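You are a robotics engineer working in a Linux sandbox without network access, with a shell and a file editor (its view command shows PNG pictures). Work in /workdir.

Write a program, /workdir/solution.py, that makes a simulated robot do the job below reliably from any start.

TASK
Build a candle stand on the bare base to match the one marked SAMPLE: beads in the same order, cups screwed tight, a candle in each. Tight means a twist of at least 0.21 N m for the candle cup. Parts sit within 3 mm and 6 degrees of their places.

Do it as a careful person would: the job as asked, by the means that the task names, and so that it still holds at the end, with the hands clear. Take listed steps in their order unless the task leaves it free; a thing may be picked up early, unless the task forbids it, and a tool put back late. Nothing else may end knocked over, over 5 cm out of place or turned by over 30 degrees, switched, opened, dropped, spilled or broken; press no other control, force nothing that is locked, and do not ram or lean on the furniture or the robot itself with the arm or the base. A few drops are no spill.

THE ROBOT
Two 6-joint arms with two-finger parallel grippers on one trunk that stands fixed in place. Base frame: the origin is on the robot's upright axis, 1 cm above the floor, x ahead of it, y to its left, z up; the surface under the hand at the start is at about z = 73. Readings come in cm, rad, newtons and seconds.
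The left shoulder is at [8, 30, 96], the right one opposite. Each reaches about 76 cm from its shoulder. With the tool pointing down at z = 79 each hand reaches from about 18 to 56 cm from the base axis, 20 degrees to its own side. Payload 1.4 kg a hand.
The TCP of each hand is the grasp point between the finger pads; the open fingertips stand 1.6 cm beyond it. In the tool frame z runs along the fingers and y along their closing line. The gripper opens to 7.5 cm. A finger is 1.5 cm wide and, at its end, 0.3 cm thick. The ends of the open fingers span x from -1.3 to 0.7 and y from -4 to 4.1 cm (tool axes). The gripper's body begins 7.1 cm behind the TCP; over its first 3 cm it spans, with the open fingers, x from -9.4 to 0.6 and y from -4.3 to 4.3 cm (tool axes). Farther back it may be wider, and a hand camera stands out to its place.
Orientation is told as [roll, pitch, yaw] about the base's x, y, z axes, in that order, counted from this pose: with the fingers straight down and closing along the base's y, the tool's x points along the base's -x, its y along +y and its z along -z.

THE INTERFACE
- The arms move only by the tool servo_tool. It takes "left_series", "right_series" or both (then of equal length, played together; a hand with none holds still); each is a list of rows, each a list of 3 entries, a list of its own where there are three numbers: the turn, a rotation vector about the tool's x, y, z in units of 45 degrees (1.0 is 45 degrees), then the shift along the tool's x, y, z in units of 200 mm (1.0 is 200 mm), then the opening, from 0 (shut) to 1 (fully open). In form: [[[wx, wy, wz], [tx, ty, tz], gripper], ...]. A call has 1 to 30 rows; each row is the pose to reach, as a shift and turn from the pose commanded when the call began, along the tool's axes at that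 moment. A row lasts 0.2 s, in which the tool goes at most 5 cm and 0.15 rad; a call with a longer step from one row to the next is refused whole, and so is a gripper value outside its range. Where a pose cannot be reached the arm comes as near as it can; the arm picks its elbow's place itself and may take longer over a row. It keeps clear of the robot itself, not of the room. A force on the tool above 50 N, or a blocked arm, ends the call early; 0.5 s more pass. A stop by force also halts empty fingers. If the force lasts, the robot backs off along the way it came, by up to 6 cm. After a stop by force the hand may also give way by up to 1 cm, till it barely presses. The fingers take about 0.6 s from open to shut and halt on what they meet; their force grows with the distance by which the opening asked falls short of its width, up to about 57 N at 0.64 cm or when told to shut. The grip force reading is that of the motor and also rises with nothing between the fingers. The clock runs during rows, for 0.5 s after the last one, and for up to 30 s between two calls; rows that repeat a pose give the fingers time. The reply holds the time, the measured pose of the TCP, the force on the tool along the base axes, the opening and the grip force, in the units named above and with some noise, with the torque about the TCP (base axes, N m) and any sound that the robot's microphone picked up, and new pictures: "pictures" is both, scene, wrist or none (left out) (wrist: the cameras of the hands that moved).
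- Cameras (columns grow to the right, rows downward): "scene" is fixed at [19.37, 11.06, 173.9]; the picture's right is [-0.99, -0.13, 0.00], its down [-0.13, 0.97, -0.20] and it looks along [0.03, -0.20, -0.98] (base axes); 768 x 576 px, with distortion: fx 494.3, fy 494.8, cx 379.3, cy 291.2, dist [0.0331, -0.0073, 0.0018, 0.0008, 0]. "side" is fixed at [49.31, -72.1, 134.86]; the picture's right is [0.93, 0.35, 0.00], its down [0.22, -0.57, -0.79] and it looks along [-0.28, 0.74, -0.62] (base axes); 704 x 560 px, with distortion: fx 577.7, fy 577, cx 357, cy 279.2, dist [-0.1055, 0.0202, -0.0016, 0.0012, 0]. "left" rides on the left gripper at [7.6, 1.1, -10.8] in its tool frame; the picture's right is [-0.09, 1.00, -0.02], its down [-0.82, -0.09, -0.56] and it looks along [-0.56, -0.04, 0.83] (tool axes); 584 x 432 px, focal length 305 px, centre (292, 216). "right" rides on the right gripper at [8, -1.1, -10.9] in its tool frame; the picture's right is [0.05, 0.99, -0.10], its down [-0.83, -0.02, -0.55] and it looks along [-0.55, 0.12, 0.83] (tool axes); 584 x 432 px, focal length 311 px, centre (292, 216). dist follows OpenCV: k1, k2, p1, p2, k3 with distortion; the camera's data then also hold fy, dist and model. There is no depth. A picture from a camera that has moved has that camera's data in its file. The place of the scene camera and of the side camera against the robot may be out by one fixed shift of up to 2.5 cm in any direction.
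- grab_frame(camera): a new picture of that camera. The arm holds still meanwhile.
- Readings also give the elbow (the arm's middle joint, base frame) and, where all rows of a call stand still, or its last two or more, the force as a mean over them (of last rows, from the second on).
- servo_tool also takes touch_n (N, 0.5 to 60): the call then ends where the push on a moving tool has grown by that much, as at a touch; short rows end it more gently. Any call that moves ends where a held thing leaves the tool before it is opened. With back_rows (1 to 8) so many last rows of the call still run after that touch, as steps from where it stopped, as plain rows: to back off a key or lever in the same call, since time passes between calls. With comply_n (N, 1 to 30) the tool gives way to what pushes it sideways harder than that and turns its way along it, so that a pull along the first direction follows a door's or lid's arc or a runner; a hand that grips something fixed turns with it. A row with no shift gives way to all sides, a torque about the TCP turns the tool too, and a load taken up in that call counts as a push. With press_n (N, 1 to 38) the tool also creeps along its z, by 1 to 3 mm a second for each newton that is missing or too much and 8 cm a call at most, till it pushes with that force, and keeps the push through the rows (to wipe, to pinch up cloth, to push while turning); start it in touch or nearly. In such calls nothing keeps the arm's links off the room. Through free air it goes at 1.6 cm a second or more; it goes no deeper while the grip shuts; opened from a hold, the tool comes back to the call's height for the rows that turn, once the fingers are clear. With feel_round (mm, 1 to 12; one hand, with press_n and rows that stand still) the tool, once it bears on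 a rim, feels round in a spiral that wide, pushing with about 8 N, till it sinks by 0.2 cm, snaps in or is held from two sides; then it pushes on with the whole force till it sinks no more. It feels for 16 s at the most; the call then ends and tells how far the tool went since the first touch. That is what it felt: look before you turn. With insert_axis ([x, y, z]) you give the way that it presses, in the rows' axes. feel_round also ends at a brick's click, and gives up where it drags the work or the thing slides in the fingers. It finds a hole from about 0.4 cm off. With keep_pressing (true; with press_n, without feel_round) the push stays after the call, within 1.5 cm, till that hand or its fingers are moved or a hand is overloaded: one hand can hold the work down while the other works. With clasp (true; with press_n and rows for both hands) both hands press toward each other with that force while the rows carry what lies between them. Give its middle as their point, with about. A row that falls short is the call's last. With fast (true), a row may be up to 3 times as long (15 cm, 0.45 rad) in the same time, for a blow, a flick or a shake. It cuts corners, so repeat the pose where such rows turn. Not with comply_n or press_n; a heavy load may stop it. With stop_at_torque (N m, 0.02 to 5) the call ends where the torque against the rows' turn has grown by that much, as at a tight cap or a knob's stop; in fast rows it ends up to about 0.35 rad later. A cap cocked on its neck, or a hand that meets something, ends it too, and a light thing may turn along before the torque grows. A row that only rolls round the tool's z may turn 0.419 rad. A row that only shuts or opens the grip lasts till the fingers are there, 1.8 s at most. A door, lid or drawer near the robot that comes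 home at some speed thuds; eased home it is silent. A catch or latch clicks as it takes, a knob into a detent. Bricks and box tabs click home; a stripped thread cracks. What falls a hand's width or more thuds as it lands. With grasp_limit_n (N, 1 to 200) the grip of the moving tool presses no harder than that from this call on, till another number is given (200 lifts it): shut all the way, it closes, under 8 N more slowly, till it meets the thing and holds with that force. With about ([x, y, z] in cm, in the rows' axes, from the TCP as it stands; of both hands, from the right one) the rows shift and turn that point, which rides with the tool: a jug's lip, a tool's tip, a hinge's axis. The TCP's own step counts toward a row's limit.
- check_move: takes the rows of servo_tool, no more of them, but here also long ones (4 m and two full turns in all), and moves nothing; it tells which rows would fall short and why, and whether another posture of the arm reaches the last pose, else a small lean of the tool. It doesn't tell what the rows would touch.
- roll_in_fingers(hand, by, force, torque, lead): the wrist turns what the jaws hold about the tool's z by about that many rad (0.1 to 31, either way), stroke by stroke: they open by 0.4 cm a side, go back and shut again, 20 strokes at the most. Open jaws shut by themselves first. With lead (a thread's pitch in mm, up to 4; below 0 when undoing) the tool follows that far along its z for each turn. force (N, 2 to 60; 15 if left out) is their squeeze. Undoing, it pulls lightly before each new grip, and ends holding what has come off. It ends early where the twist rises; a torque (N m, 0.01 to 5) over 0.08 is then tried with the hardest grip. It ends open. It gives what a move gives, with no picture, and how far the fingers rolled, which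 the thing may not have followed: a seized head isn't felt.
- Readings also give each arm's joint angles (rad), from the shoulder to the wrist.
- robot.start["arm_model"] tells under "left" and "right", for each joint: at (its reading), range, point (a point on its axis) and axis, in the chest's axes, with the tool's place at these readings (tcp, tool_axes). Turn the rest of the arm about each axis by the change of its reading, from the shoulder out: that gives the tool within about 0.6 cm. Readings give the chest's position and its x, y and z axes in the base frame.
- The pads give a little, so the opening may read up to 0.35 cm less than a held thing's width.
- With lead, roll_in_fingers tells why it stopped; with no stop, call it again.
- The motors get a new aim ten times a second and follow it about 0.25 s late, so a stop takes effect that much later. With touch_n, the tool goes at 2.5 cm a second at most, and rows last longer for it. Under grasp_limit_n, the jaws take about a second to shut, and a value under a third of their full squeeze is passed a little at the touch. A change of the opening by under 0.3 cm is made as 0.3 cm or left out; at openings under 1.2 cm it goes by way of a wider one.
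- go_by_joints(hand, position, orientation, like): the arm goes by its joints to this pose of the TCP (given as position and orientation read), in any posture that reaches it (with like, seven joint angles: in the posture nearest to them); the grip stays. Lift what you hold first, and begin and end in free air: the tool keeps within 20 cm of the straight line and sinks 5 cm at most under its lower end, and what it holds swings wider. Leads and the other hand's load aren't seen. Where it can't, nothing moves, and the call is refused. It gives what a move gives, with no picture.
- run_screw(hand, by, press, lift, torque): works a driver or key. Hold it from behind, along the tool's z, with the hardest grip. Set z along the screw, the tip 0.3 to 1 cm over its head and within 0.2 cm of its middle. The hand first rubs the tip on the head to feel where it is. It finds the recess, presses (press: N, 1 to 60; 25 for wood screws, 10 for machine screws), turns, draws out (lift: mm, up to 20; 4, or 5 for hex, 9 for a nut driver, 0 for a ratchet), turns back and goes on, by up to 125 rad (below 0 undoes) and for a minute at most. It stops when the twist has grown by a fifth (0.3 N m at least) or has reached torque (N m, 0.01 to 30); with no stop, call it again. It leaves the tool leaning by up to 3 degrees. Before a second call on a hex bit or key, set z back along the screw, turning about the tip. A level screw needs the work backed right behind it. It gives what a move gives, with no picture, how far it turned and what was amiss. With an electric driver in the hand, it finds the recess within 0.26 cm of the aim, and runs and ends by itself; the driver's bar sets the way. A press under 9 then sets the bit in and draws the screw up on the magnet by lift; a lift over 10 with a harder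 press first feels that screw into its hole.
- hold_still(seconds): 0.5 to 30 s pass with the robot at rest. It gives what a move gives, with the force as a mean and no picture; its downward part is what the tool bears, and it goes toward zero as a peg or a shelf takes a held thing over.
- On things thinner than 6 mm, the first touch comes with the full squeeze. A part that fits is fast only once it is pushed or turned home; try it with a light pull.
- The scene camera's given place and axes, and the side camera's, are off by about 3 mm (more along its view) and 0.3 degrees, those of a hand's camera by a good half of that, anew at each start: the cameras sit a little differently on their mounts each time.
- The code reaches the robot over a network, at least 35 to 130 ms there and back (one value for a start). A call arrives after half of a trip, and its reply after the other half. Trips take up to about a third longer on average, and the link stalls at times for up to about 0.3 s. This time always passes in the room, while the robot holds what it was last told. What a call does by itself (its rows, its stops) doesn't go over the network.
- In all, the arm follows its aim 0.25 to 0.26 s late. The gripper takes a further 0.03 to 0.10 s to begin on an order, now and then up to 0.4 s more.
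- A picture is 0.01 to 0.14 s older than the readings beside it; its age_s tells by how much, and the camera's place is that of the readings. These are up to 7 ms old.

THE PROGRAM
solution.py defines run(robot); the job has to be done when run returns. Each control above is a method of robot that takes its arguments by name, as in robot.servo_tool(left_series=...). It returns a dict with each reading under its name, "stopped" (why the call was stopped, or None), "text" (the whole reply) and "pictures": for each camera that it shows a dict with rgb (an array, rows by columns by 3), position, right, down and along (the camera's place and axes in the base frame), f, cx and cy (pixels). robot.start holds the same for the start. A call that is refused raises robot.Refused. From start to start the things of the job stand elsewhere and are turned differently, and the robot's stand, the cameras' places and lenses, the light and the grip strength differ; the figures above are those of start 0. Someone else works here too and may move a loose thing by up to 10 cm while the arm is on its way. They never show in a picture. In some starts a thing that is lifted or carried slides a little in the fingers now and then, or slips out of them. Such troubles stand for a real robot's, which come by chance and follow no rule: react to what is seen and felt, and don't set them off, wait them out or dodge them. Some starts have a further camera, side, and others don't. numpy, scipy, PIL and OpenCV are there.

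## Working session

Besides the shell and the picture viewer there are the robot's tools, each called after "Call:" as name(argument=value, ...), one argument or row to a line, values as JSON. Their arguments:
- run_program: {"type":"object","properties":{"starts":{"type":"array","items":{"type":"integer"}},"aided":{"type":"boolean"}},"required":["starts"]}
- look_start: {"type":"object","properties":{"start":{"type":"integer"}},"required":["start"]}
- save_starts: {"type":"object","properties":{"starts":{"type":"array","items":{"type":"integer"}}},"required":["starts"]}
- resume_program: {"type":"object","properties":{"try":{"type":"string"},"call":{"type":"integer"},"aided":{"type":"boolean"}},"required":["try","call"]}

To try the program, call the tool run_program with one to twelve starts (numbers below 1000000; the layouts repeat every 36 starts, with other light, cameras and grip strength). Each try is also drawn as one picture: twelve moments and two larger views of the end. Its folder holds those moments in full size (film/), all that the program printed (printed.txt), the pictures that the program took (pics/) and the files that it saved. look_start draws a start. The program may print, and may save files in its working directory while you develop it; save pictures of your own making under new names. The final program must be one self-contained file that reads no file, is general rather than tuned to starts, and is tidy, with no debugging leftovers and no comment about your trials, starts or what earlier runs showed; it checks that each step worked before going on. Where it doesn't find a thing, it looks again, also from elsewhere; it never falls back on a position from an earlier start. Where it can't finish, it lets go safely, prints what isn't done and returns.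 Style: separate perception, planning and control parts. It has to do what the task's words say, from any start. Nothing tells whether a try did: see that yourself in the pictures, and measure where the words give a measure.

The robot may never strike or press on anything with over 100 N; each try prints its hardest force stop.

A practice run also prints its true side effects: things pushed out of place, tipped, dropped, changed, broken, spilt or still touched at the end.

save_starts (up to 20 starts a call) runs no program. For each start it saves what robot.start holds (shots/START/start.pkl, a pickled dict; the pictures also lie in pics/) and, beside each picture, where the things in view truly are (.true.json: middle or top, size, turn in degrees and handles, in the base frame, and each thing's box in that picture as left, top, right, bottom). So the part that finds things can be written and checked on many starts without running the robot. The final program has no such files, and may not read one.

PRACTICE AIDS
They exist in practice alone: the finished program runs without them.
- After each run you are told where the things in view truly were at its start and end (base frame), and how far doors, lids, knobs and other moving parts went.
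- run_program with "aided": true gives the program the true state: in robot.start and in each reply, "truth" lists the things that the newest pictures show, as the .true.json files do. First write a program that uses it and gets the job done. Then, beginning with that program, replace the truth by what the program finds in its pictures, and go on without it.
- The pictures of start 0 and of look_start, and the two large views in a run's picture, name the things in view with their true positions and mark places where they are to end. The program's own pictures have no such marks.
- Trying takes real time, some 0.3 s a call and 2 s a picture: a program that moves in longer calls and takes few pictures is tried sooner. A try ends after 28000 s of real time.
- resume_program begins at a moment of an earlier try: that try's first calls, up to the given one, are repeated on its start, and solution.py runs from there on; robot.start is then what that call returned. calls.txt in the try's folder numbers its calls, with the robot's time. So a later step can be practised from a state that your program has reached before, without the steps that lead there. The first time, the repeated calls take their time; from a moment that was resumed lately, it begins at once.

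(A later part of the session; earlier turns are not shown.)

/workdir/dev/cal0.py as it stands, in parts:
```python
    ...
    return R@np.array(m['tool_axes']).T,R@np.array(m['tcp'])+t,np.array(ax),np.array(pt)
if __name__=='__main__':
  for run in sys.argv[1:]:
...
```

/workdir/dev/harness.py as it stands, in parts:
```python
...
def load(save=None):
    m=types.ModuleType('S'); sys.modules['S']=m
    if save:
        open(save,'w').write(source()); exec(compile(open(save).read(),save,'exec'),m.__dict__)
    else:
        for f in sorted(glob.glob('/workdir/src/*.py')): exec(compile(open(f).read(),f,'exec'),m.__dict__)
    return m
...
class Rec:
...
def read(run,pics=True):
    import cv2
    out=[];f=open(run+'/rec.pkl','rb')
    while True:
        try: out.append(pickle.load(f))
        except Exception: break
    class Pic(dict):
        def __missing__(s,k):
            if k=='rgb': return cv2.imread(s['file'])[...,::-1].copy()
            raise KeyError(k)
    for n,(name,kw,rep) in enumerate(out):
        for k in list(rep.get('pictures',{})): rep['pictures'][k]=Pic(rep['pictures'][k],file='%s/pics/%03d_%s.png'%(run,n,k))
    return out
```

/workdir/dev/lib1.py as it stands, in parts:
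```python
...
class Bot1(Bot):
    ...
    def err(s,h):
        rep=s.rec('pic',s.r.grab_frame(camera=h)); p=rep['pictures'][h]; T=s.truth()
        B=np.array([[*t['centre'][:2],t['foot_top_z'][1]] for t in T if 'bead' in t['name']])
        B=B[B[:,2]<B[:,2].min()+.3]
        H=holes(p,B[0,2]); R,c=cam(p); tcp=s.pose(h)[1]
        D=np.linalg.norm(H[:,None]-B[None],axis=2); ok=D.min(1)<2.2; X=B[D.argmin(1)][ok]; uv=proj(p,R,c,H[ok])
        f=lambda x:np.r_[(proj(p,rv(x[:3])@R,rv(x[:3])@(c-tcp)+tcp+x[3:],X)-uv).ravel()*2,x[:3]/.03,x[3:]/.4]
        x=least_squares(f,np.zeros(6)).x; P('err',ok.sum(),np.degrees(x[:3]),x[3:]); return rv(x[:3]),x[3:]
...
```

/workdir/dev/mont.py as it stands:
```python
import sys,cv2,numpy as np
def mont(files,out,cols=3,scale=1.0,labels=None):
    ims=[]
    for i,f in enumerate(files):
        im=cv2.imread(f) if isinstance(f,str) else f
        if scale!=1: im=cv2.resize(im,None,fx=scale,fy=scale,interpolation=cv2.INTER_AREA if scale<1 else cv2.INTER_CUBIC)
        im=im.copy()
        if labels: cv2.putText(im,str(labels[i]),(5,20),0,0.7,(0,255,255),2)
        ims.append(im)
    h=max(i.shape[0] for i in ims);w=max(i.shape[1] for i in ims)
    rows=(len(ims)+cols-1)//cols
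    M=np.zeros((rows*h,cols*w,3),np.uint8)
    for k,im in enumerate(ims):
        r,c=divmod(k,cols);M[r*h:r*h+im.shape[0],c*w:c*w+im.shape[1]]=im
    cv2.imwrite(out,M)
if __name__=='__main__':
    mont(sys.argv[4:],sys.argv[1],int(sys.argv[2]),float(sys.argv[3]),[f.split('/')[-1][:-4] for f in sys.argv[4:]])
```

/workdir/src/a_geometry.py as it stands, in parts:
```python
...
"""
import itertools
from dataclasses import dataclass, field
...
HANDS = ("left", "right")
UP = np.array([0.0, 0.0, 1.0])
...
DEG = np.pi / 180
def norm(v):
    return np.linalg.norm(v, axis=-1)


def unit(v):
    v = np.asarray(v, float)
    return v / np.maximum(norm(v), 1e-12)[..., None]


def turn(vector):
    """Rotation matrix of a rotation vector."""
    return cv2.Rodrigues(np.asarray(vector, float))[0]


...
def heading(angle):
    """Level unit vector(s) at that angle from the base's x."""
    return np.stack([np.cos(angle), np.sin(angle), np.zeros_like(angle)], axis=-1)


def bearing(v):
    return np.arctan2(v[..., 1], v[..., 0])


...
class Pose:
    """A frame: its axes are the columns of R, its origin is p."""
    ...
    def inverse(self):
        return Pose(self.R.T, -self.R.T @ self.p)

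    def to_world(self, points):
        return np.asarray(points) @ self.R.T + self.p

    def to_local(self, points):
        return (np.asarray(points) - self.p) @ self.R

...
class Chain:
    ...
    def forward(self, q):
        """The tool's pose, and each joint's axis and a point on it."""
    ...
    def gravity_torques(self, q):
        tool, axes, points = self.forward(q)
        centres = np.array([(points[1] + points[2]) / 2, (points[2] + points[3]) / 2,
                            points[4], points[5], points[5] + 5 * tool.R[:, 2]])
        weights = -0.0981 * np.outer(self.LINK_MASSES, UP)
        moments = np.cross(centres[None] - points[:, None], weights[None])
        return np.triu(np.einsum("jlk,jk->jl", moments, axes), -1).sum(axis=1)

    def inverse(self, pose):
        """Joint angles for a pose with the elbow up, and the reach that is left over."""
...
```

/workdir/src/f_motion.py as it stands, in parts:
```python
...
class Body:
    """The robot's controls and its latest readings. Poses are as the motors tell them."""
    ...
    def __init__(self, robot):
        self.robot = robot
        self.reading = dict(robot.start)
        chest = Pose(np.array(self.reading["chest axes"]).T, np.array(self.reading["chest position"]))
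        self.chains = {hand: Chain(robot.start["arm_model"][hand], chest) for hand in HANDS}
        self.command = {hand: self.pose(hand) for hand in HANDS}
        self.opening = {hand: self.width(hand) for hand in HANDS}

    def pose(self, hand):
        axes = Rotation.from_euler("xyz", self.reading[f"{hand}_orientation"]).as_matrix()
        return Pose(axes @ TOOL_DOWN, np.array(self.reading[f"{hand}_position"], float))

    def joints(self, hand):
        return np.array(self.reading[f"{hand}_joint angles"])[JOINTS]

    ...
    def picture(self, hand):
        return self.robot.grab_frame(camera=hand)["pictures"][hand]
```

View /workdir/view/a.png

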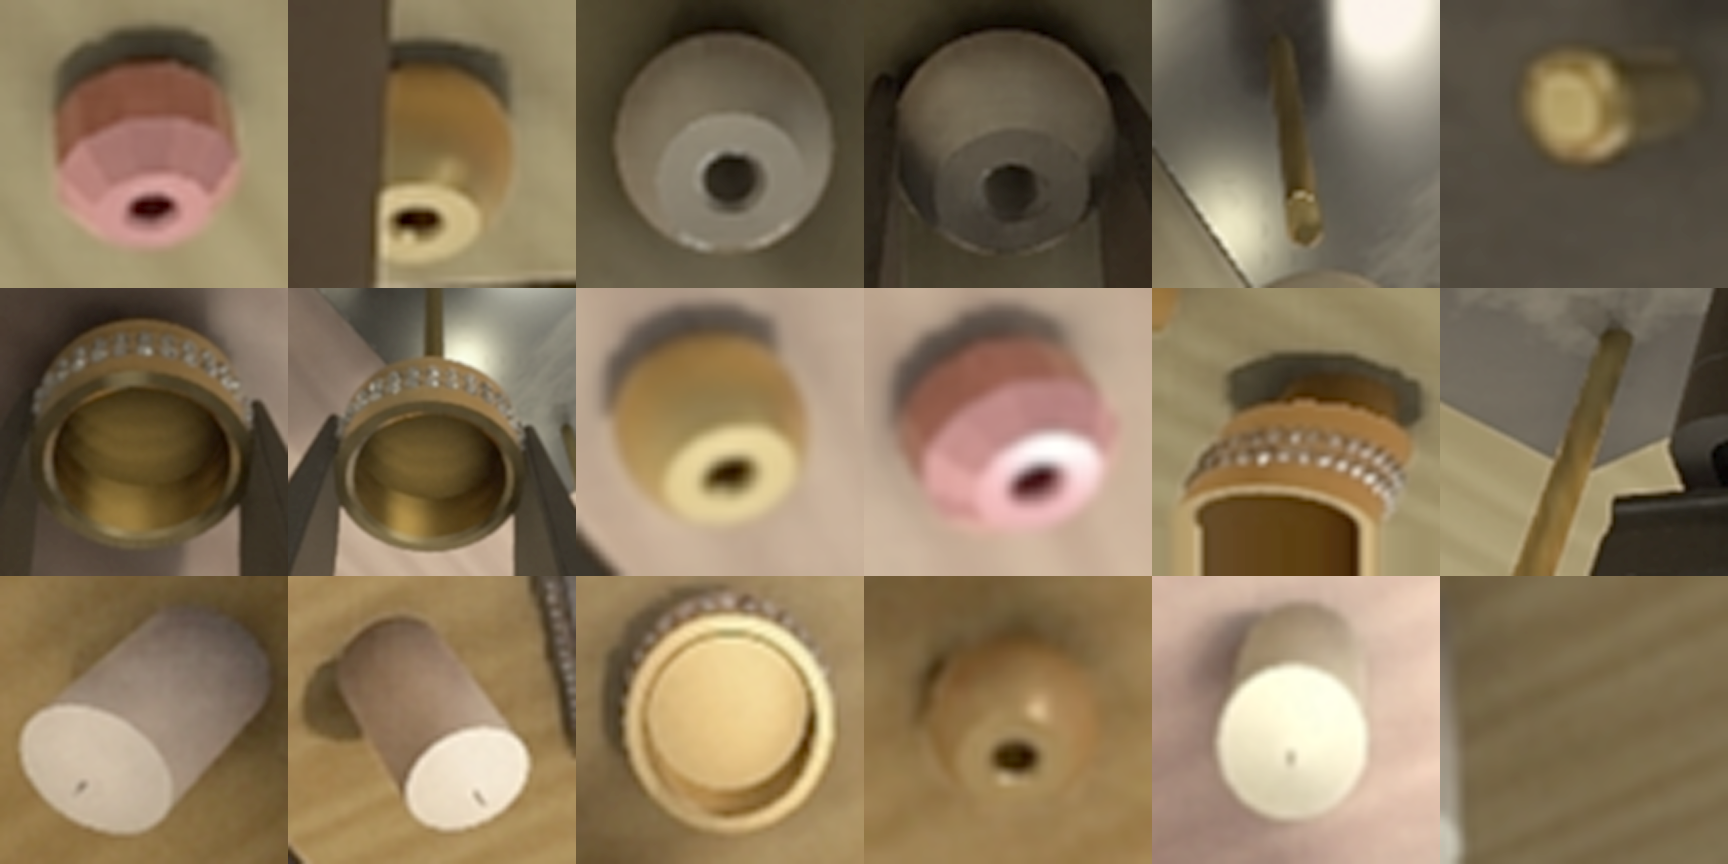

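```bash
cd /workdir; cat > src/b_shapes.py <<'E'
@dataclass
class Outline:
    """Points on the edges that a thing shows, the edges' directions, and their weights."""
    points: np.ndarray
    tangents: np.ndarray
    weights: np.ndarray

    @staticmethod
    def join(outlines):
        return Outline(np.concatenate([o.points for o in outlines], axis=-2),
                       np.concatenate([o.tangents for o in outlines], axis=-2),
                       np.concatenate([o.weights for o in outlines], axis=-1))

    def placed(self, pose, scale=1.0):
        return Outline(pose.to_world(scale * self.points), self.tangents @ pose.R.T, self.weights)


@dataclass(frozen=True)
class Turned:
    """A round shape, standing on the origin, at its nominal size.

    A ring is (radius, height, weight, slopes of the two faces that meet in it); a slope is the
    elevation of the face's normal in degrees. A wall is (radius, bottom, top, weight) and a
    ball is (radius, weight).
    """
    radius: float
    height: float
    rings: tuple
    wall: tuple = None
    ball: tuple = None

    def outline(self, eye, count=24):
        """The edges seen from an eye point (or an array of them) in the shape's own frame."""
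        eye = np.asarray(eye)[..., None, :]
        angles = np.arange(count) * 2 * np.pi / count
        pieces = [self._ring(eye, angles, *ring) for ring in self.rings]
        if self.wall:
            pieces += [self._wall(eye, count // 4, side) for side in (-1, 1)]
        if self.ball:
            pieces.append(self._horizon(eye, angles))
        return Outline.join(pieces)

    @staticmethod
    def _ring(eye, angles, radius, height, weight, slopes):
        outward = heading(angles)
        points = radius * outward + height * UP + 0 * eye
        sight = unit(eye - points)
        facing = np.max([np.sum(sight * (np.cos(s * DEG) * outward + np.sin(s * DEG) * UP), -1)
                         for s in slopes], axis=0)
        return Outline(points, np.cross(UP, outward) + 0 * eye, weight * (facing > 0) / len(angles))

    def _wall(self, eye, count, side):
        radius, bottom, top, weight = self.wall
        away = np.maximum(norm(eye[..., :2]), radius)
        outward = heading(bearing(eye) + side * np.arccos(radius / away))
        points = radius * outward + np.outer(np.linspace(bottom, top, 2 * count + 1)[1::2], UP)
        seen = np.minimum(2 * (away - radius) / norm(eye - points), 1)
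        return Outline(points, UP + 0 * points, weight * seen / (2 * count))

    def _horizon(self, eye, angles):
        radius, weight = self.ball
        sight = eye - self.height / 2 * UP
        sine = radius / norm(sight)[..., None]
        first = unit(np.cross(sight, [0.6, 0.8, 0.0]))
        outward = np.cos(angles)[:, None] * first + np.sin(angles)[:, None] * np.cross(unit(sight), first)
        points = radius * (sine * unit(sight) + np.sqrt(1 - sine ** 2) * outward)
        seen = np.abs(points[..., 2]) < self.height / 2
        return Outline(points + self.height / 2 * UP, np.cross(unit(sight), outward),
                       weight * seen / len(angles))


ROUND_BEAD = Turned(1.395, 2.12, ball=(1.395, 1.3),
                    rings=((0.34, 2.12, 1.0, (90,)), (0.9, 2.12, 0.7, (90, 50))))
CUT_BEAD = Turned(1.395, 2.12, rings=((0.34, 2.12, 1.0, (90,)), (0.82, 2.12, 0.7, (90, 28)),
                                      (1.38, 1.06, 1.3, (28, -28))))
CUP = Turned(1.875, 2.6, wall=(1.85, 0.9, 2.6, 0.2),
             rings=((1.5, 2.6, 1.0, (90,)), (1.8, 2.6, 1.0, (90, 0)), (1.8, 0.9, 0.6, (0,))))
CANDLE = Turned(1.445, 6.0, wall=(1.445, 0.0, 6.0, 0.8),
                rings=((1.445, 6.0, 1.0, (90, 0)), (1.445, 0.0, 0.6, (0, -90))))
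E
cat > src/c_pictures.py <<'E'
# ======================================================================================
# Perception
# ======================================================================================


def finger_hulls(opening):
    """Corners, in the tool frame, of convex pieces that cover the fingers and their rail."""
    section = [(0.7, 0.45, 1.75), (-0.8, 0.45, 1.75), (0.7, 1.4, -1.0), (-2.6, 1.4, -1.0)]
    root = [(0.7, 1.4, -1.0), (-2.6, 1.4, -1.0), (0.7, 3.3, -4.6), (-7.0, 3.3, -4.6),
            (0.7, 3.3, -7.0), (-7.0, 3.3, -7.0)]
    hulls = [np.array([(x, side * (opening / 2 + y), z) for x, thick, z in piece for y in (-0.12, thick)])
             for piece in (section, root) for side in (-1, 1)]
    return hulls + [np.array(list(itertools.product((0.7, -10.0), (-6.0, 6.0), (-4.6, -8.5))))]


class View:
    """A hand camera's picture. Its pose starts as the told one and is then calibrated."""

    CHANNELS = np.array([[0.35, 0.45, 0.2], [0.9, -0.9, 0.0], [0.4, 0.4, -0.8]], np.float32)

    def __init__(self, picture, hand, tool, joints, opening):
        self.rgb, self.hand, self.tool, self.joints = picture["rgb"], hand, tool, joints
        self.focal, self.middle = picture["f"], np.array([picture["cx"], picture["cy"]]) - 0.5
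        axes = np.array([picture["right"], picture["down"], picture["along"]]).T
        self.told = Pose(Rotation.from_matrix(axes).as_matrix(), np.array(picture["position"], float))
        self.mount = tool.inverse() @ self.told
        self.pose = self.told
        self.clear = np.zeros(self.rgb.shape[:2], np.uint8)
        self.clear[3:-3, 3:-3] = 1
        for hull in finger_hulls(opening):
            corners = np.round(self.project(tool.to_world(hull))).astype(np.int32)
            cv2.fillConvexPoly(self.clear, cv2.convexHull(corners), 0)

    def project(self, points):
        local = self.pose.to_local(points)
        return local[..., :2] / np.maximum(local[..., 2:], 1e-3) * self.focal + self.middle

    def on_level(self, pixels, height):
        """Where the rays of these pixels meet a level plane."""
        flat = (np.asarray(pixels) - self.middle) / self.focal
        rays = np.concatenate([flat, np.ones_like(flat[..., :1])], axis=-1) @ self.pose.R.T
        return self.pose.p + rays * (height - self.pose.p[2]) / np.minimum(rays[..., 2:], -0.05)

    @staticmethod
    def sample(image, pixels):
        flat = np.clip(np.reshape(pixels, (-1, 2)), -9, 9999).astype(np.float32)
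        rows = np.resize(flat, (len(flat) // 512 + 1, 512, 2))
        values = cv2.remap(image, rows, None, cv2.INTER_LINEAR).reshape(-1, *image.shape[2:])
        return values[:len(flat)].reshape(*np.shape(pixels)[:-1], *image.shape[2:])

    def sees(self, points):
        return self.sample(self.clear, self.project(points)) > 0

    def colours(self, points):
        return self.sample(self.rgb, self.project(points)).astype(float)

    @functools.lru_cache(maxsize=24)
    def gradients(self):
        """Colour gradients (rows, columns, channel) along x and y, in units of a faint edge."""
        image = cv2.GaussianBlur(self.rgb.astype(np.float32) @ self.CHANNELS.T, (0, 0), 0.6)
        light = np.sqrt(cv2.GaussianBlur(image[..., 0], (0, 0), 12) + 15)[..., None]
        gx, gy = (cv2.Scharr(image, -1, *order) / light for order in ((1, 0), (0, 1)))
        faint = 2.2 * np.median(np.hypot(norm(gx), norm(gy))[self.clear > 0])
        return gx / faint, gy / faint

    def edge_field(self):
        """Each pixel's edge direction as a doubled angle, of length 0 (flat) to 1 (clear)."""
        gx, gy = self.gradients()
        xx, yy, xy = (gx * gx).sum(2), (gy * gy).sum(2), (gx * gy).sum(2)
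        return np.dstack([xx - yy, 2 * xy]) * (self.clear / (xx + yy + 1))[..., None]

    def trace(self, outline):
        """An outline's pixels, their normals in the picture and the weights of those in view."""
        pixels = self.project(outline.points)
        along = unit(self.project(outline.points + 0.01 * outline.tangents) - pixels)
        return pixels, along[..., ::-1] * [1, -1], outline.weights * self.sample(self.clear, pixels)

    def edge_quality(self, pixels, normals):
        """Strength of the edges across these normals, and how clear they are (-1 to 1)."""
        gx, gy = (self.sample(g, pixels) for g in self.gradients())
        across = np.sum((gx * normals[..., :1] + gy * normals[..., 1:]) ** 2, axis=-1)
        total = np.sum(gx ** 2 + gy ** 2, axis=-1)
        return np.sqrt(across), (2 * across - total) / (total + 1)

    def best_shift(self, outline, reach):
        """The shift in pixels, within reach, at which the outline lies best on edges."""
        pixels, normals, weights = self.trace(outline)
        steps = np.linspace(-reach, reach, 2 * int(reach / 1.2) + 3)
        shifts = np.stack(np.meshgrid(steps, steps), axis=-1).reshape(-1, 2)
        shifts = shifts[norm(shifts) <= reach]
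        used = weights > 0
        quality = self.edge_quality(pixels[used] + shifts[:, None], normals[used])[1]
        return shifts[np.argmax(quality @ weights[used] * (1 - 0.1 * (norm(shifts) / reach) ** 2))]

    def edges_near(self, pixels, normals):
        """Offsets along the normals of the edges close by, with weights (0 where there is none)."""
        offsets = np.arange(-5.0, 5.5)
        strength, quality = self.edge_quality(pixels[:, None] + offsets[:, None] * normals[:, None],
                                              normals[:, None])
        before, here, after = strength[:, :-2], strength[:, 1:-1], strength[:, 2:]
        peak = (here > before) & (here >= after)
        fine = 0.5 * (after - before) / np.maximum(2 * here - before - after, 1e-6)
        share = here / (strength.max(axis=1, keepdims=True) + 1e-6)
        return offsets[1:-1] + peak * fine, peak * np.maximum(quality[:, 1:-1], 0) * np.sqrt(share)


@dataclass
class Match:
    """How an outline came to lie on a picture's edges."""
    change: np.ndarray  # the fitted parameters
    score: float  # 0 to 1, over what is in view
    seen: float  # share of the outline that is in view
    pixels: np.ndarray  # the edge found for each outline point
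    normals: np.ndarray
    weights: np.ndarray


def match_outline(view, outline_at, spreads, reach=0.0):
    """Fits the parameters of outline_at, each expected within its spread, to the picture."""
    spreads = np.asarray(spreads, float)
    change = np.zeros(len(spreads))
    shift = view.best_shift(outline_at(change), reach) if reach else np.zeros(2)
    for width in (1.6, 1.1, 0.8):
        outline = outline_at(change)
        pixels, normals, weights = view.trace(outline)
        slopes = np.stack([np.sum((view.project(outline_at(change + nudge).points) - pixels) * normals, 1)
                           for nudge in np.diag(0.01 * spreads)], axis=1) / 0.01
        offsets, quality = view.edges_near(pixels + shift, normals)
        expected = normals @ shift
        offsets, shift = offsets + expected[:, None], np.zeros(2)
        for _ in range(4):
            votes = quality * np.exp(-0.5 * ((offsets - expected[:, None]) / width) ** 2)
            support = votes.sum(axis=1)
            found = (votes * offsets).sum(axis=1) / (support + 1e-9)
            trust = 20 * weights * support / (support + 0.15) / width ** 2
            step = np.linalg.solve(slopes.T @ (trust[:, None] * slopes) + np.eye(len(spreads)),
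                                   slopes.T @ (trust * found) - change / spreads)
            expected = slopes @ step
        change = change + step * spreads
    support = weights * np.minimum(support, 1)
    return Match(change, support.sum() / (weights.sum() + 1e-9), weights.sum() / (outline.weights.sum() + 1e-9),
                 pixels + found[:, None] * normals, normals, support)


def outline_of(shape, pose, scale, view, count=24):
    return shape.outline(pose.to_local(view.pose.p) / scale, count).placed(pose, scale)


def match_standing(view, shape, foot, scale, reach=0.3):
    """Fits an upright shape whose foot is within reach (cm) of that point. Returns foot and match."""
    def outline_at(change):
        return outline_of(shape, Pose(np.eye(3), foot + change), scale, view)

    match = match_outline(view, outline_at, [reach + 0.3, reach + 0.3, 0.01],
                          reach * view.focal / norm(foot - view.pose.p))
    return foot + match.change, match


def spot_standing(view, shape, level, scale, least=0.33):
    """Feet of everything in the picture that looks like this shape standing on that level."""
    rows, columns = view.clear.shape
    coarse, fine = (columns // 24, rows // 24), (columns * 2 // 3, rows * 2 // 3)

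    def grid(size):
        axes = [(np.arange(n) + 0.5) * full / n - 0.5 for n, full in zip(size, (columns, rows))]
        return np.stack(np.meshgrid(*axes), axis=-1).astype(np.float32)

    top = scale * shape.height
    feet = view.on_level(grid(coarse), level + top) - top * UP
    outline = shape.outline((view.pose.p - feet) / scale, 16)
    pixels, normals, _ = view.trace(Outline(feet[:, :, None] + scale * outline.points,
                                            outline.tangents, outline.weights))
    doubled = 2 * bearing(normals)
    share = outline.weights / outline.weights.sum(axis=-1, keepdims=True)
    template = np.concatenate([pixels - grid(coarse)[:, :, None],
                               heading(doubled)[..., :2] * share[..., None]], axis=-1).astype(np.float32)
    edges, anchors, score = cv2.GaussianBlur(view.edge_field(), (0, 0), 0.7), grid(fine), 0
    for k in range(template.shape[2]):
        layer = cv2.resize(template[:, :, k], fine)
        met = cv2.remap(edges, anchors + layer[..., :2], None, cv2.INTER_LINEAR)
        score = score + met[..., 0] * layer[..., 2] + met[..., 1] * layer[..., 3]
    peaks = (score > least) & (score == ndimage.maximum_filter(score, 11))
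    feet = view.on_level(anchors[peaks][np.argsort(-score[peaks])], level + top) - top * UP
    return feet[unit(view.pose.p - feet)[:, 2] > 0.45][:16]
E
sed -i 's/^import itertools/import functools\nimport itertools/' src/a_geometry.py
cat > dev/off.py <<'E'
import sys; sys.path.insert(0,'/workdir/dev')
from harness import *
S=load()
from S import *
from mont import mont
def views_of(run,upto=None):
    L=read(run); last={}; V=[]
    class R: start=L[0][2]
    b=Body(R)
    for n,(name,kw,rep) in enumerate(L):
        if upto and len(V)>=upto: break
        if name=='grab_frame':
            h=kw['camera']
            if h in HANDS:
                v=View(rep['pictures'][h],h,b.pose(h),b.joints(h),b.width(h)); v.n=n; v.truth=rep.get('truth'); V.append(v)
        else: b.reading.update(rep)
    return b,V,L
def truth_of(n):
    import json
    T={}
    for f in glob.glob(f'/workdir/shots/{n%36}/pics/*.true.json'):
        for t in json.load(open(f))['things']: T[(t['name'],tuple(t['centre']))]=t
    return list(T.values())
def no(run): return int(run.split('start')[-1])
def bgr(v,g=.75): return (255*(v.rgb[...,::-1]/255.)**g).astype(np.uint8).copy()
def draw(im,v,o,col=(0,255,0),k=1,org=(0,0)):
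    px,n,w=v.trace(o)
    for p in px[w>0]: cv2.circle(im,tuple(np.round(((p-org+.5)*k-.5)*16).astype(int)),8 if k==1 else 20,col,-1,cv2.LINE_AA,4)
SURVEYS=['runs/009_start0','runs/009_start2']+sorted(glob.glob('runs/010_*'))
E
cat > dev/t4.py <<'E'
from off import *
ims=[]
for run,k in zip(SURVEYS[2::2],[8,3,8,14,4,8]):
    b,V,L=views_of(run); v=V[k]; im=bgr(v); t=time.time()
    for sh,col in ((ROUND_BEAD,(0,255,0)),(CUP,(255,255,0)),(CANDLE,(0,0,255))):
        for f in spot_standing(v,sh,74.,1.):
            f,m=match_standing(v,sh,f,1.)
            if m.score<.35: continue
            draw(im,v,outline_of(sh,Pose(np.eye(3),f),1.,v),col)
            cv2.putText(im,'%d'%(m.score*100),tuple((v.project(f)+[10,-10 if sh is ROUND_BEAD else 4 if sh is CUP else 18]).astype(int)),0,.45,col,1)
    print(time.time()-t)
    cv2.drawContours(im,cv2.findContours(v.clear,cv2.RETR_LIST,1)[0],-1,(255,0,255),1)
    ims.append(im)
mont(ims,'view/a.png',3)
E
python3 dev/t4.py
```

```text
[ WARN:0@0.311] global loadsave.cpp:275 findDecoder imread_('runs/010_start37/pics/004_left.png'): can't open/read file: check file path/integrity
Traceback (most recent call last):
  File "/workdir/dev/t4.py", line 4, in <module>
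    b,V,L=views_of(run); v=V[k]; im=bgr(v); t=time.time()
          ~~~~~~~~^^^^^
  File "/workdir/dev/off.py", line 15, in views_of
    v=View(rep['pictures'][h],h,b.pose(h),b.joints(h),b.width(h)); v.n=n; v.truth=rep.get('truth'); V.append(v)
  File "/workdir/src/c_pictures.py", line 22, in __init__
    self.rgb, self.hand, self.tool, self.joints = picture["rgb"], hand, tool, joints
                                                  ~~~~~~~^^^^^^^
  File "/workdir/dev/harness.py", line 46, in __missing__
    if k=='rgb': return cv2.imread(s['file'])[...,::-1].copy()
                        ~~~~~~~~~~~~~~~~~~~~~^^^^^^^^^^
TypeError: 'NoneType' object is not subscriptable
```

View /workdir/view/a.png

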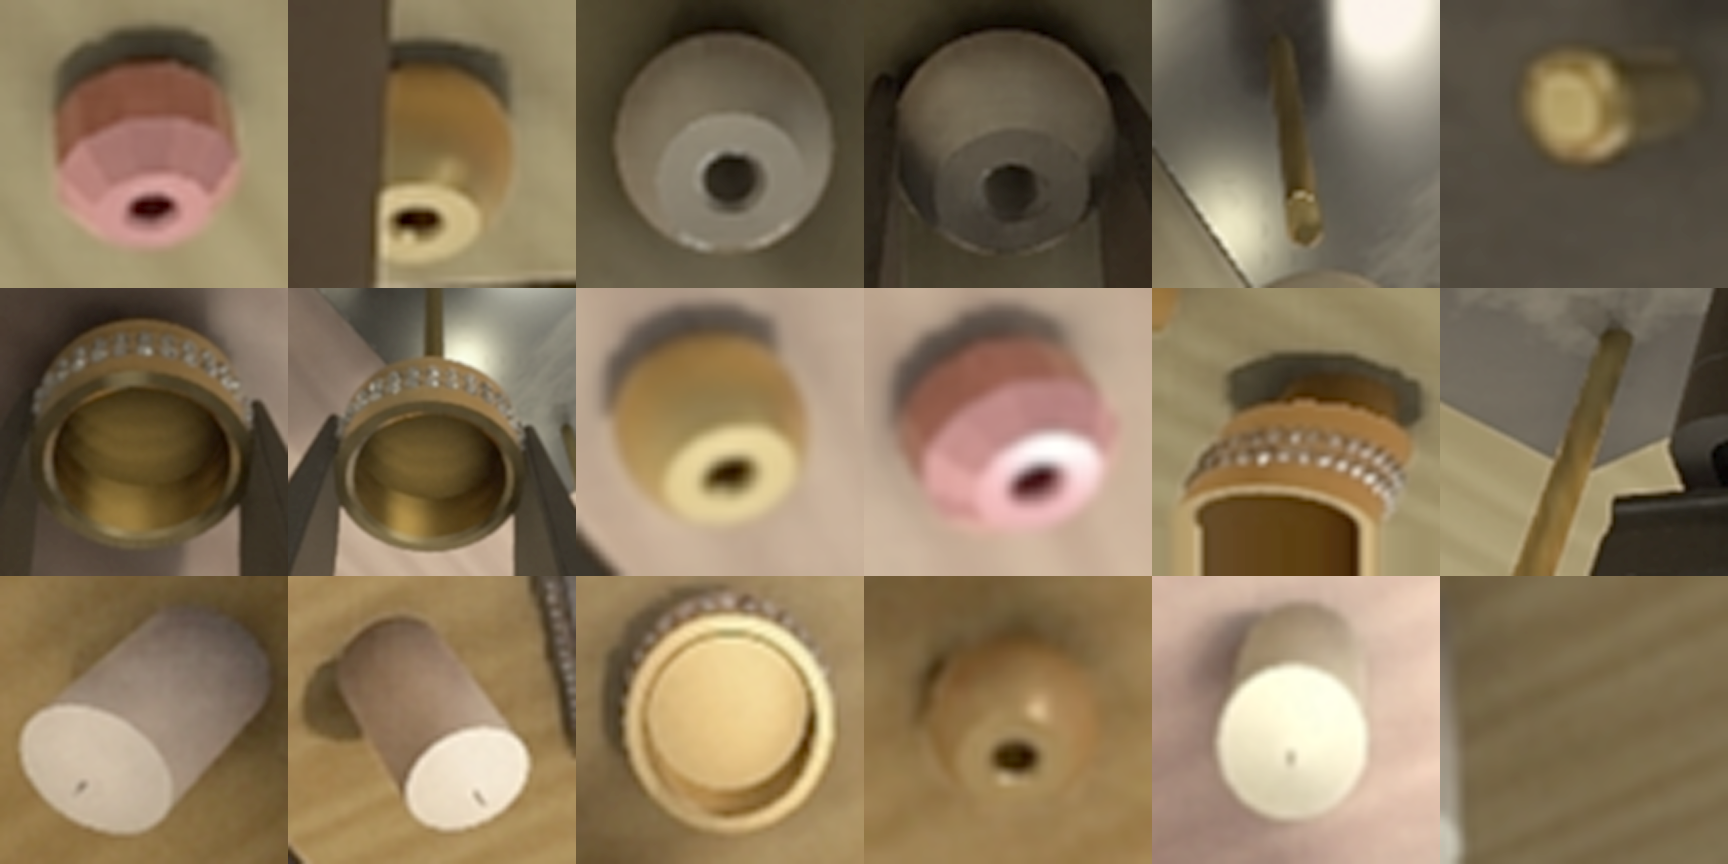

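```bash
cd /workdir; head -8 runs/010_start37/calls.txt | cut -c1-150; python3 - <<'E'
s=open('dev/harness.py').read()
s=s.replace('''    for n,(name,kw,rep) in enumerate(out):
        for k in list(rep.get('pictures',{})): rep['pictures'][k]=Pic(rep['pictures'][k],file='%s/pics/%03d_%s.png'%(run,n,k))
''','''    files={k:iter(sorted(glob.glob('%s/pics/*_%s.png'%(run,k)),key=lambda f:int(os.path.basename(f).split('_')[0]))) for k in('left','right','scene','side')}
    for n,(name,kw,rep) in enumerate(out):
        for k in list(rep.get('pictures',{})): rep['pictures'][k]=Pic(rep['pictures'][k],file=next(files[k],None))
''')
open('dev/harness.py','w').write(s)
E
rm view/a.png; python3 dev/t4.py
```

```text
1 2.0 s servo_tool
2 6.5 s servo_tool
3 7.7 s servo_tool
4 7.7 s grab_frame
5 9.9 s servo_tool
6 9.9 s grab_frame
7 12.5 s servo_tool
8 12.5 s grab_frame
0.30139946937561035
0.26393651962280273
0.26058006286621094
0.3437044620513916
0.2535398006439209
0.27153682708740234
```

View /workdir/view/a.png

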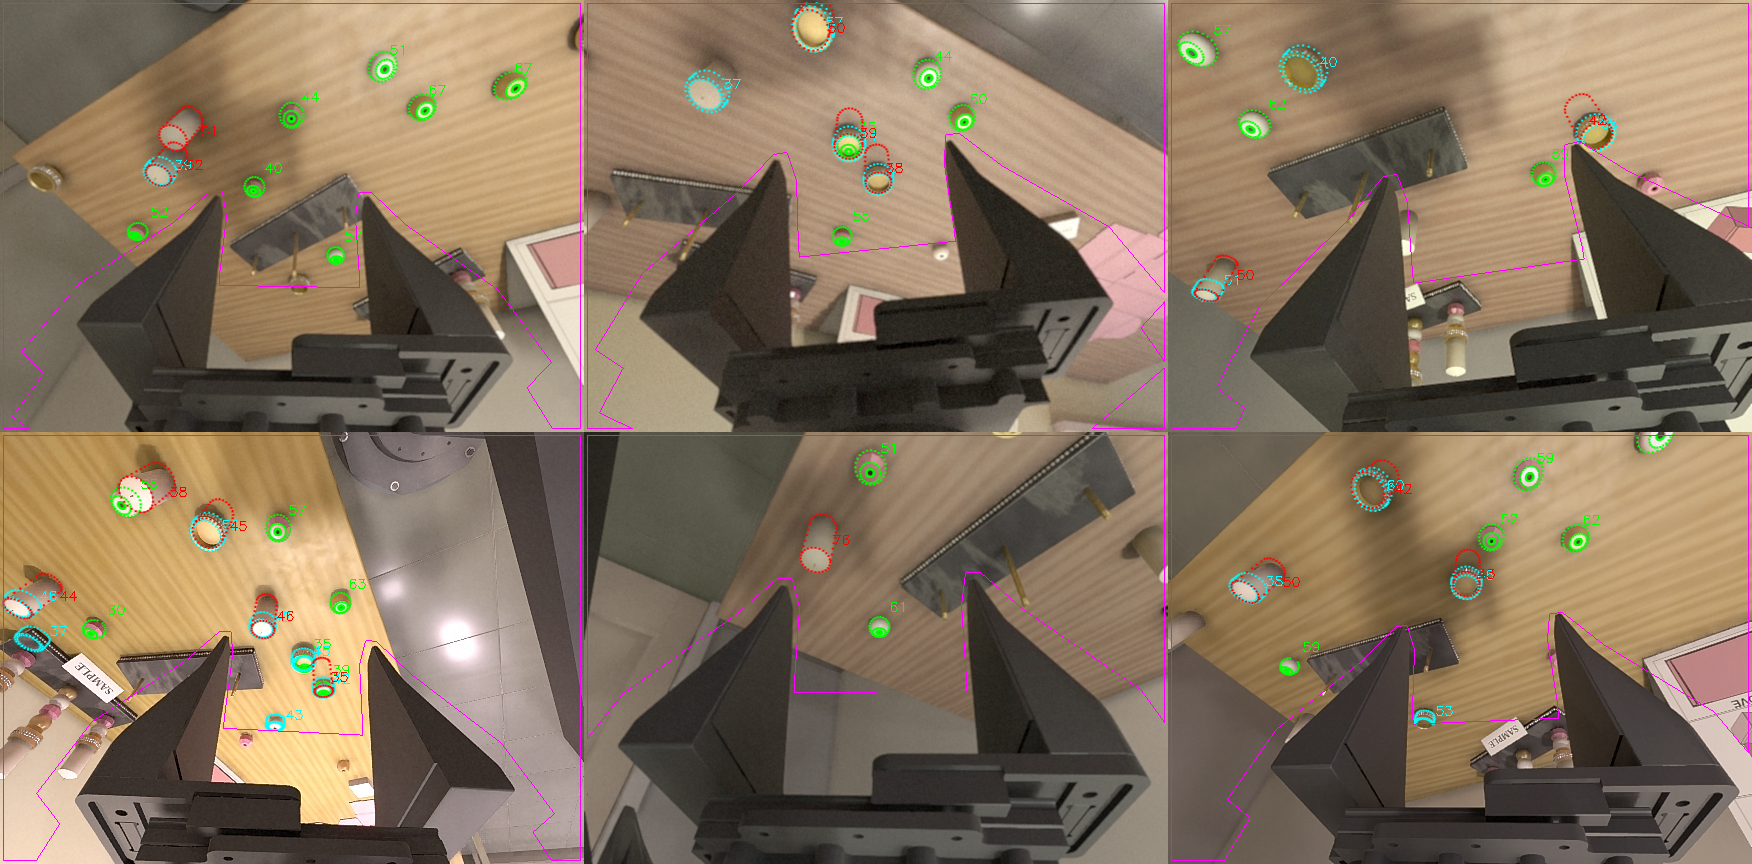

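```bash
cd /workdir; cat > dev/t5.py <<'E'
from off import *
Vs=[views_of(run,1)[1][0] for run in SURVEYS[2::2]]
def tri(obs):
    A=np.zeros((3,3));b=np.zeros(3);R=[]
    for i,p in obs:
        v=Vs[i]; d=unit(v.mount.R@np.r_[(np.array(p)-v.middle)/v.focal,1]); M=np.eye(3)-np.outer(d,d); A+=M;b+=M@v.mount.p; R.append((M,v.mount.p))
    x=np.linalg.solve(A,b); return x,np.array([norm(M@(x-p)) for M,p in R])
print([v.mount.p for v in Vs])
print('outer corner',tri([(0,(78,323)),(1,(57,308)),(2,(82,356)),(4,(35,313)),(5,(104,323))]))
print('outer corner R',tri([(0,(512,349)),(1,(528,303)),(4,(555,338)),(5,(555,285))]))
print('tip',tri([(0,(217,196)),(1,(193,161)),(2,(220,178)),(4,(200,153)),(5,(234,194))]))
print('rack',tri([(0,(293,337)),(1,(291,305)),(2,(341,333)),(4,(314,323)),(5,(318,296))]))
for i,p in [(0,(330,336)),(1,(330,301)),(2,(380,326)),(4,(350,323)),(5,(350,293)),(0,(250,368)),(1,(250,342)),(2,(300,382)),(4,(260,358)),(5,(280,338))]:
    v=Vs[i]; d=unit(v.mount.R@np.r_[(np.array(p)-v.middle)/v.focal,1]); print([(v.mount.p+d*(x-v.mount.p[0])/d[0])[2].round(2) for x in (0,-2,-4,-9)])
E
python3 dev/t5.py
```

```text
[array([  8.04,   0.43, -11.04]), array([  7.85,   0.63, -11.05]), array([  8.  ,   0.35, -11.14]), array([  8.21,   0.23, -10.74]), array([  7.66,   0.89, -10.71]), array([  8.07,   0.83, -10.58])]
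outer corner (array([ 1.97, -5.12, -6.88]), array([0.1 , 0.04, 0.34, 0.21, 0.34]))
outer corner R (array([  9.93,  -0.86, -12.1 ]), array([0.17, 0.11, 0.13, 0.06]))
tip (array([ 0.58, -3.95,  1.65]), array([0.09, 0.23, 0.12, 0.07, 0.2 ]))
rack (array([ 10.15,   0.7 , -12.36]), array([0.24, 0.16, 0.33, 0.24, 0.28]))
[np.float64(-5.9), np.float64(-4.62), np.float64(-3.34), np.float64(-0.15)]
[np.float64(-6.06), np.float64(-4.79), np.float64(-3.51), np.float64(-0.33)]
[np.float64(-6.03), np.float64(-4.75), np.float64(-3.48), np.float64(-0.29)]
[np.float64(-6.04), np.float64(-4.83), np.float64(-3.61), np.float64(-0.56)]
[np.float64(-4.26), np.float64(-2.69), np.float64(-1.12), np.float64(2.8)]
[np.float64(-6.93), np.float64(-5.91), np.float64(-4.89), np.float64(-2.34)]
[np.float64(-7.05), np.float64(-6.03), np.float64(-5.01), np.float64(-2.46)]
[np.float64(-7.23), np.float64(-6.26), np.float64(-5.28), np.float64(-2.84)]
[np.float64(-6.97), np.float64(-5.99), np.float64(-5.02), np.float64(-2.57)]
[np.float64(-5.85), np.float64(-4.68), np.float64(-3.5), np.float64(-0.57)]
```

```bash
cd /workdir; python3 - <<'E'
s=open('src/c_pictures.py').read()
i=s.index('    section = [');j=s.index('class View')
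s=s[:i]+'''    finger = [(0.7, 0.4, 1.75), (-0.8, 0.4, 1.75), (0.1, 3.4, -5.4), (-7.0, 3.4, -4.6), (0.7, 2.4, -8.0)]
    hulls = [np.array([(x, side * (opening / 2 + y), z) for x, thick, z in finger for y in (-0.12, thick)])
             for side in (-1, 1)]
    return hulls + [np.array(list(itertools.product((0.0, -10.0), (-6.0, 6.0), (-5.7, -9.5))))]


'''+s[j:]
open('src/c_pictures.py','w').write(s)
E
cat > src/d1_calibration.py <<'E'
@dataclass(eq=False)
class Spot:
    """Where a thing stands on the table for as long as it isn't moved."""
    xy: np.ndarray
    yaw: float = 0.0


@dataclass
class Sighting:
    """Points of a thing, and where one picture shows them along normals scaled by 1 / error."""
    spot: Spot
    points: np.ndarray
    pixels: np.ndarray
    normals: np.ndarray


class Calibration:
    """Adjusts the arms' errors, the table's height, the things' size and their spots together.

    An arm's errors are, six each: joint offsets, joint sag per N m, the camera's seat on its
    bracket and the shoulder's seat on the trunk. Each picture adds some play in the joints.
    """

    ERROR_SPREADS = np.r_[np.array([1, 1, 1, 2, 2, 2.5, 0.01, 0.2, 0.3, 2, 2, 2]) * DEG,
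                          [0.2 * DEG] * 3, 0.2, 0.2, 0.3, [0.2 * DEG] * 3, [0.15] * 3]
    PLAY = 0.1 * DEG

    def __init__(self, chains, table):
        self.chains = chains
        self.errors = {hand: np.zeros(24) for hand in HANDS}
        self.table, self.scale = table, 1.0
        self.sightings, self.play = {}, {}

    def frame(self, spot):
        return Pose(turn(spot.yaw * UP), np.r_[spot.xy, self.table])

    def _arm(self, hand, told, q, play):
        chain, errors = self.chains[hand], self.errors[hand]
        torques = chain.gravity_torques(q)
        bent, axes, points = chain.forward(q + errors[:6] + errors[6:12] * torques + play)
        seat = turn(errors[18:21])
        seat = Pose(seat, errors[21:] + chain.shoulder - seat @ chain.shoulder)
        return seat @ bent @ chain.forward(q)[0].inverse() @ told, axes, points, torques

    def true_pose(self, hand, told):
        """Where the tool is when the motors tell this pose."""
        return self._arm(hand, told, self.chains[hand].inverse(told)[0], 0.0)[0]

    def told_pose(self, hand, true):
        """What the motors tell when the tool is at this pose."""
        told = true
        for _ in range(3):
            told = told @ self.true_pose(hand, told).inverse() @ true
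        return told

    def aim(self, view):
        """Corrects a view's pose. Returns how the camera turns and shifts with each error."""
        errors = self.errors[view.hand]
        tool, axes, points, torques = self._arm(view.hand, view.tool, view.joints, self.play.get(view, 0.0))
        view.pose = tool @ view.mount @ Pose(turn(errors[12:15]), errors[15:18])
        joints = np.hstack([axes, np.cross(axes, view.pose.p - points)]).T
        lever = np.cross(np.eye(3), view.pose.p - self.chains[view.hand].shoulder).T
        return np.hstack([joints, joints * torques, np.kron(np.eye(2), view.pose.R),
                          np.block([[np.eye(3), np.zeros((3, 3))], [lever, np.eye(3)]])])

    def note(self, view, sighting):
        others = [s for s in self.sightings.get(view, []) if s.spot is not sighting.spot]
        self.sightings[view] = others + [sighting]

    def note_point(self, view, spot, point, pixel, error=0.4):
        self.note(view, Sighting(spot, np.array([point] * 2), np.array([pixel] * 2), np.eye(2) / error))

    def _linearise(self, view, sighting):
        """A sighting's misfits, and their slopes by the camera's pose and by the world's values."""
        frame = self.frame(sighting.spot)
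        arms = self.scale * sighting.points @ frame.R.T
        local = view.pose.to_local(frame.p + arms)
        misfit = np.sum((view.project(frame.p + arms) - sighting.pixels) * sighting.normals, axis=1)
        depth = -np.sum(sighting.normals * local[:, :2], axis=1) / local[:, 2]
        slope = (np.c_[sighting.normals, depth] * view.focal / local[:, 2:]) @ view.pose.R.T
        weight = 1 / np.sqrt(1 + np.mean(misfit ** 2) / np.mean(norm(sighting.normals) ** 2))
        camera = np.c_[np.cross(slope, frame.p + arms - view.pose.p), -slope]
        world = np.c_[slope[:, 2], np.sum(slope * arms, 1) / self.scale, slope[:, :2], np.cross(arms, slope)[:, 2]]
        return weight * misfit, weight * camera, weight * world

    def adjust(self, rounds=2):
        """Gauss-Newton steps over all sightings, with each picture's play eliminated first."""
        spots = list(dict.fromkeys(s.spot for seen in self.sightings.values() for s in seen))
        column = {spot: 50 + 3 * k for k, spot in enumerate(spots)}
        spreads = np.r_[self.ERROR_SPREADS, self.ERROR_SPREADS, 3.0, 0.04, [10.0] * 3 * len(spots)]
        for _ in range(rounds):
            values = np.r_[self.errors["left"], self.errors["right"], 0.0, self.scale - 1, [0.0] * 3 * len(spots)]
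            normal, pull, eliminated = np.diag(spreads ** -2.0), values / spreads ** 2, []
            for view, seen in self.sightings.items():
                by_errors, blocks = self.aim(view), []
                for sighting in seen:
                    misfit, camera, world = self._linearise(view, sighting)
                    rows = np.zeros((len(misfit), len(spreads)))
                    rows[:, 24 * HANDS.index(view.hand) + np.arange(24)] = camera @ by_errors
                    rows[:, np.r_[48, 49, column[sighting.spot] + np.arange(3)]] = world
                    blocks.append((misfit, rows, camera @ by_errors[:, :6]))
                misfit, rows, by_play = (np.concatenate(block) for block in zip(*blocks))
                misfit = misfit - by_play @ self.play.get(view, np.zeros(6))
                absorb = np.linalg.solve(by_play.T @ by_play + np.eye(6) / self.PLAY ** 2, by_play.T)
                kept = rows - by_play @ (absorb @ rows)
                normal, pull = normal + kept.T @ rows, pull + kept.T @ misfit
                eliminated.append((view, absorb @ misfit, absorb @ rows))
            step = -np.linalg.solve(normal, pull)
            for k, hand in enumerate(HANDS):
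                self.errors[hand] += step[24 * k:24 * k + 24]
            self.table, self.scale = self.table + step[48], self.scale + step[49]
            for spot, k in column.items():
                spot.xy, spot.yaw = spot.xy + step[k:k + 2], spot.yaw + step[k + 2]
            for view, offset, slopes in eliminated:
                self.play[view] = -offset - slopes @ step
        for view in self.sightings:
            self.aim(view)
E
cat > dev/t6.py <<'E'
from off import *
from scipy.cluster.hierarchy import fclusterdata
def boot(b,V):
    cal=Calibration(b.chains,74.)
    seen=[]
    for v in V:
        for f in spot_standing(v,ROUND_BEAD,cal.table,1.):
            f,m=match_standing(v,ROUND_BEAD,f,1.)
            if m.score>.42 and m.seen>.8: seen.append((v,v.project(f+ROUND_BEAD.height*UP)))
    for radius,apart in ((2.5,99),(2.,99),(2.,0),(1.,0)):
        X=np.array([np.r_[v.on_level(p,cal.table+ROUND_BEAD.height)[:2],apart*HANDS.index(v.hand)] for v,p in seen])
        lab=fclusterdata(X,radius,'distance',method='average')
        spots={k:Spot(X[lab==k,:2].mean(0)) for k in set(lab)}
        cal.sightings={}
        for (v,p),k in zip(seen,lab):
            if (lab==k).sum()>1: cal.note_point(v,spots[k],ROUND_BEAD.height*UP,p)
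        cal.adjust(5)
        for v in V: cal.aim(v)
    return cal,[(s,(lab==k).sum()) for k,s in spots.items() if (lab==k).sum()>1]
if __name__=='__main__':
  E=[]
  for run in SURVEYS:
    b,V,L=views_of(run); T=truth_of(no(run)); t=time.time()
    cal,spots=boot(b,V)
    B=np.array([t['centre'][:2] for t in T if 'bead' in t['name']]); X=np.array([s.xy for s,n in spots])
    D=norm(B[:,None]-X[None]); res=[abs(cal._linearise(v,s)[0]).mean()*.4 for v,ss in cal.sightings.items() for s in ss]
    print(no(run),'%.0fs'%(time.time()-t),len(spots),'err',D.min(1),[int(spots[k][1]) for k in D.argmin(1)],'tab %.2f'%(cal.table-T[0]['foot_top_z'][0]),'res %.2f'%np.median(res),'play',np.std(list(cal.play.values()),0)/DEG)
    E+=list(cal.errors.values())
  k=np.r_[[1/DEG]*15,1,1,1,[1/DEG]*3,1,1,1]
  print(np.mean(E,0)*k); print(np.std(E,0)*k)
E
python3 dev/t6.py
```

```text
0 3s 8 err [0.52 0.48 0.53 0.54 0.43 0.56 0.48 0.48] [14, 6, 9, 5, 4, 18, 7, 7] tab -0.09 res 0.08 play [0.07 0.02 0.01 0.02 0.05 0.03]
2 3s 8 err [0.72 0.68 0.76 1.   0.44 0.54 0.58 1.13] [7, 6, 6, 6, 6, 5, 2, 14] tab -0.39 res 0.09 play [0.06 0.03 0.02 0.03 0.04 0.03]
37 2s 8 err [1.28 1.52 1.21 1.13 1.57 1.18 1.44 1.25] [7, 6, 6, 3, 13, 5, 14, 7] tab -0.42 res 0.11 play [0.07 0.03 0.03 0.03 0.04 0.04]
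39 2s 8 err [0.88 0.45 0.78 1.62 0.67 1.1  0.97 1.36] [6, 5, 10, 9, 8, 14, 16, 14] tab -0.60 res 0.13 play [0.09 0.02 0.03 0.03 0.05 0.06]
41 2s 8 err [0.82 0.54 0.51 0.8  0.77 0.79 0.73 0.47] [9, 8, 5, 6, 11, 5, 13, 4] tab -0.05 res 0.10 play [0.07 0.02 0.02 0.02 0.04 0.04]
42 2s 8 err [0.81 1.17 1.31 0.58 1.42 1.63 1.3  1.69] [2, 10, 11, 2, 14, 3, 17, 8] tab -0.16 res 0.10 play [0.07 0.02 0.03 0.03 0.04 0.04]
44 2s 8 err [1.31 0.66 1.19 0.69 0.86 1.18 1.07 0.95] [5, 5, 2, 12, 13, 9, 3, 6] tab -0.05 res 0.11 play [0.06 0.02 0.03 0.02 0.04 0.03]
47 2s 8 err [0.86 0.97 1.23 0.85 0.66 1.33 1.09 0.77] [16, 17, 7, 10, 9, 7, 10, 13] tab -0.21 res 0.08 play [0.06 0.03 0.03 0.03 0.04 0.04]
48 2s 8 err [2.38 2.12 1.36 1.39 1.81 1.29 1.65 1.59] [6, 13, 7, 8, 7, 4, 12, 7] tab -0.10 res 0.12 play [0.05 0.03 0.03 0.03 0.04 0.03]
50 2s 8 err [0.77 0.82 0.76 0.72 0.74 0.78 0.65 0.75] [3, 7, 10, 6, 6, 12, 13, 12] tab 0.27 res 0.11 play [0.08 0.03 0.03 0.03 0.05 0.05]
54 2s 7 err [ 0.6  12.29  0.51  0.67  0.55  0.72  0.38  0.77] [2, 2, 6, 11, 5, 8, 5, 10] tab -0.07 res 0.11 play [0.06 0.02 0.02 0.03 0.04 0.03]
57 2s 8 err [0.89 1.47 0.99 1.13 1.13 1.19 1.44 1.  ] [9, 9, 17, 12, 9, 4, 12, 13] tab 0.06 res 0.09 play [0.06 0.02 0.03 0.03 0.04 0.04]
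59 2s 8 err [2.53 2.74 2.66 2.86 2.75 2.23 2.56 1.94] [9, 4, 7, 2, 8, 2, 6, 15] tab -0.21 res 0.09 play [0.06 0.02 0.03 0.03 0.04 0.03]
65 2s 8 err [1.11 0.34 0.93 0.5  0.28 0.44 0.23 0.27] [9, 9, 11, 10, 5, 4, 5, 2] tab -0.01 res 0.08 play [0.07 0.02 0.03 0.03 0.04 0.04]
[ 0.1  -0.45  0.18  0.81 -0.09 -0.06  0.    0.05  0.08  0.42  0.05  0.   -0.13 -0.01  0.01 -0.03 -0.02 -0.02 -0.02 -0.26 -0.   -0.   -0.    0.  ]
[0.85 0.28 0.2  1.35 1.19 2.01 0.   0.02 0.08 0.22 0.12 0.   0.07 0.07 0.04 0.11 0.07 0.12 0.1  0.1  0.03 0.03 0.06 0.01]
```

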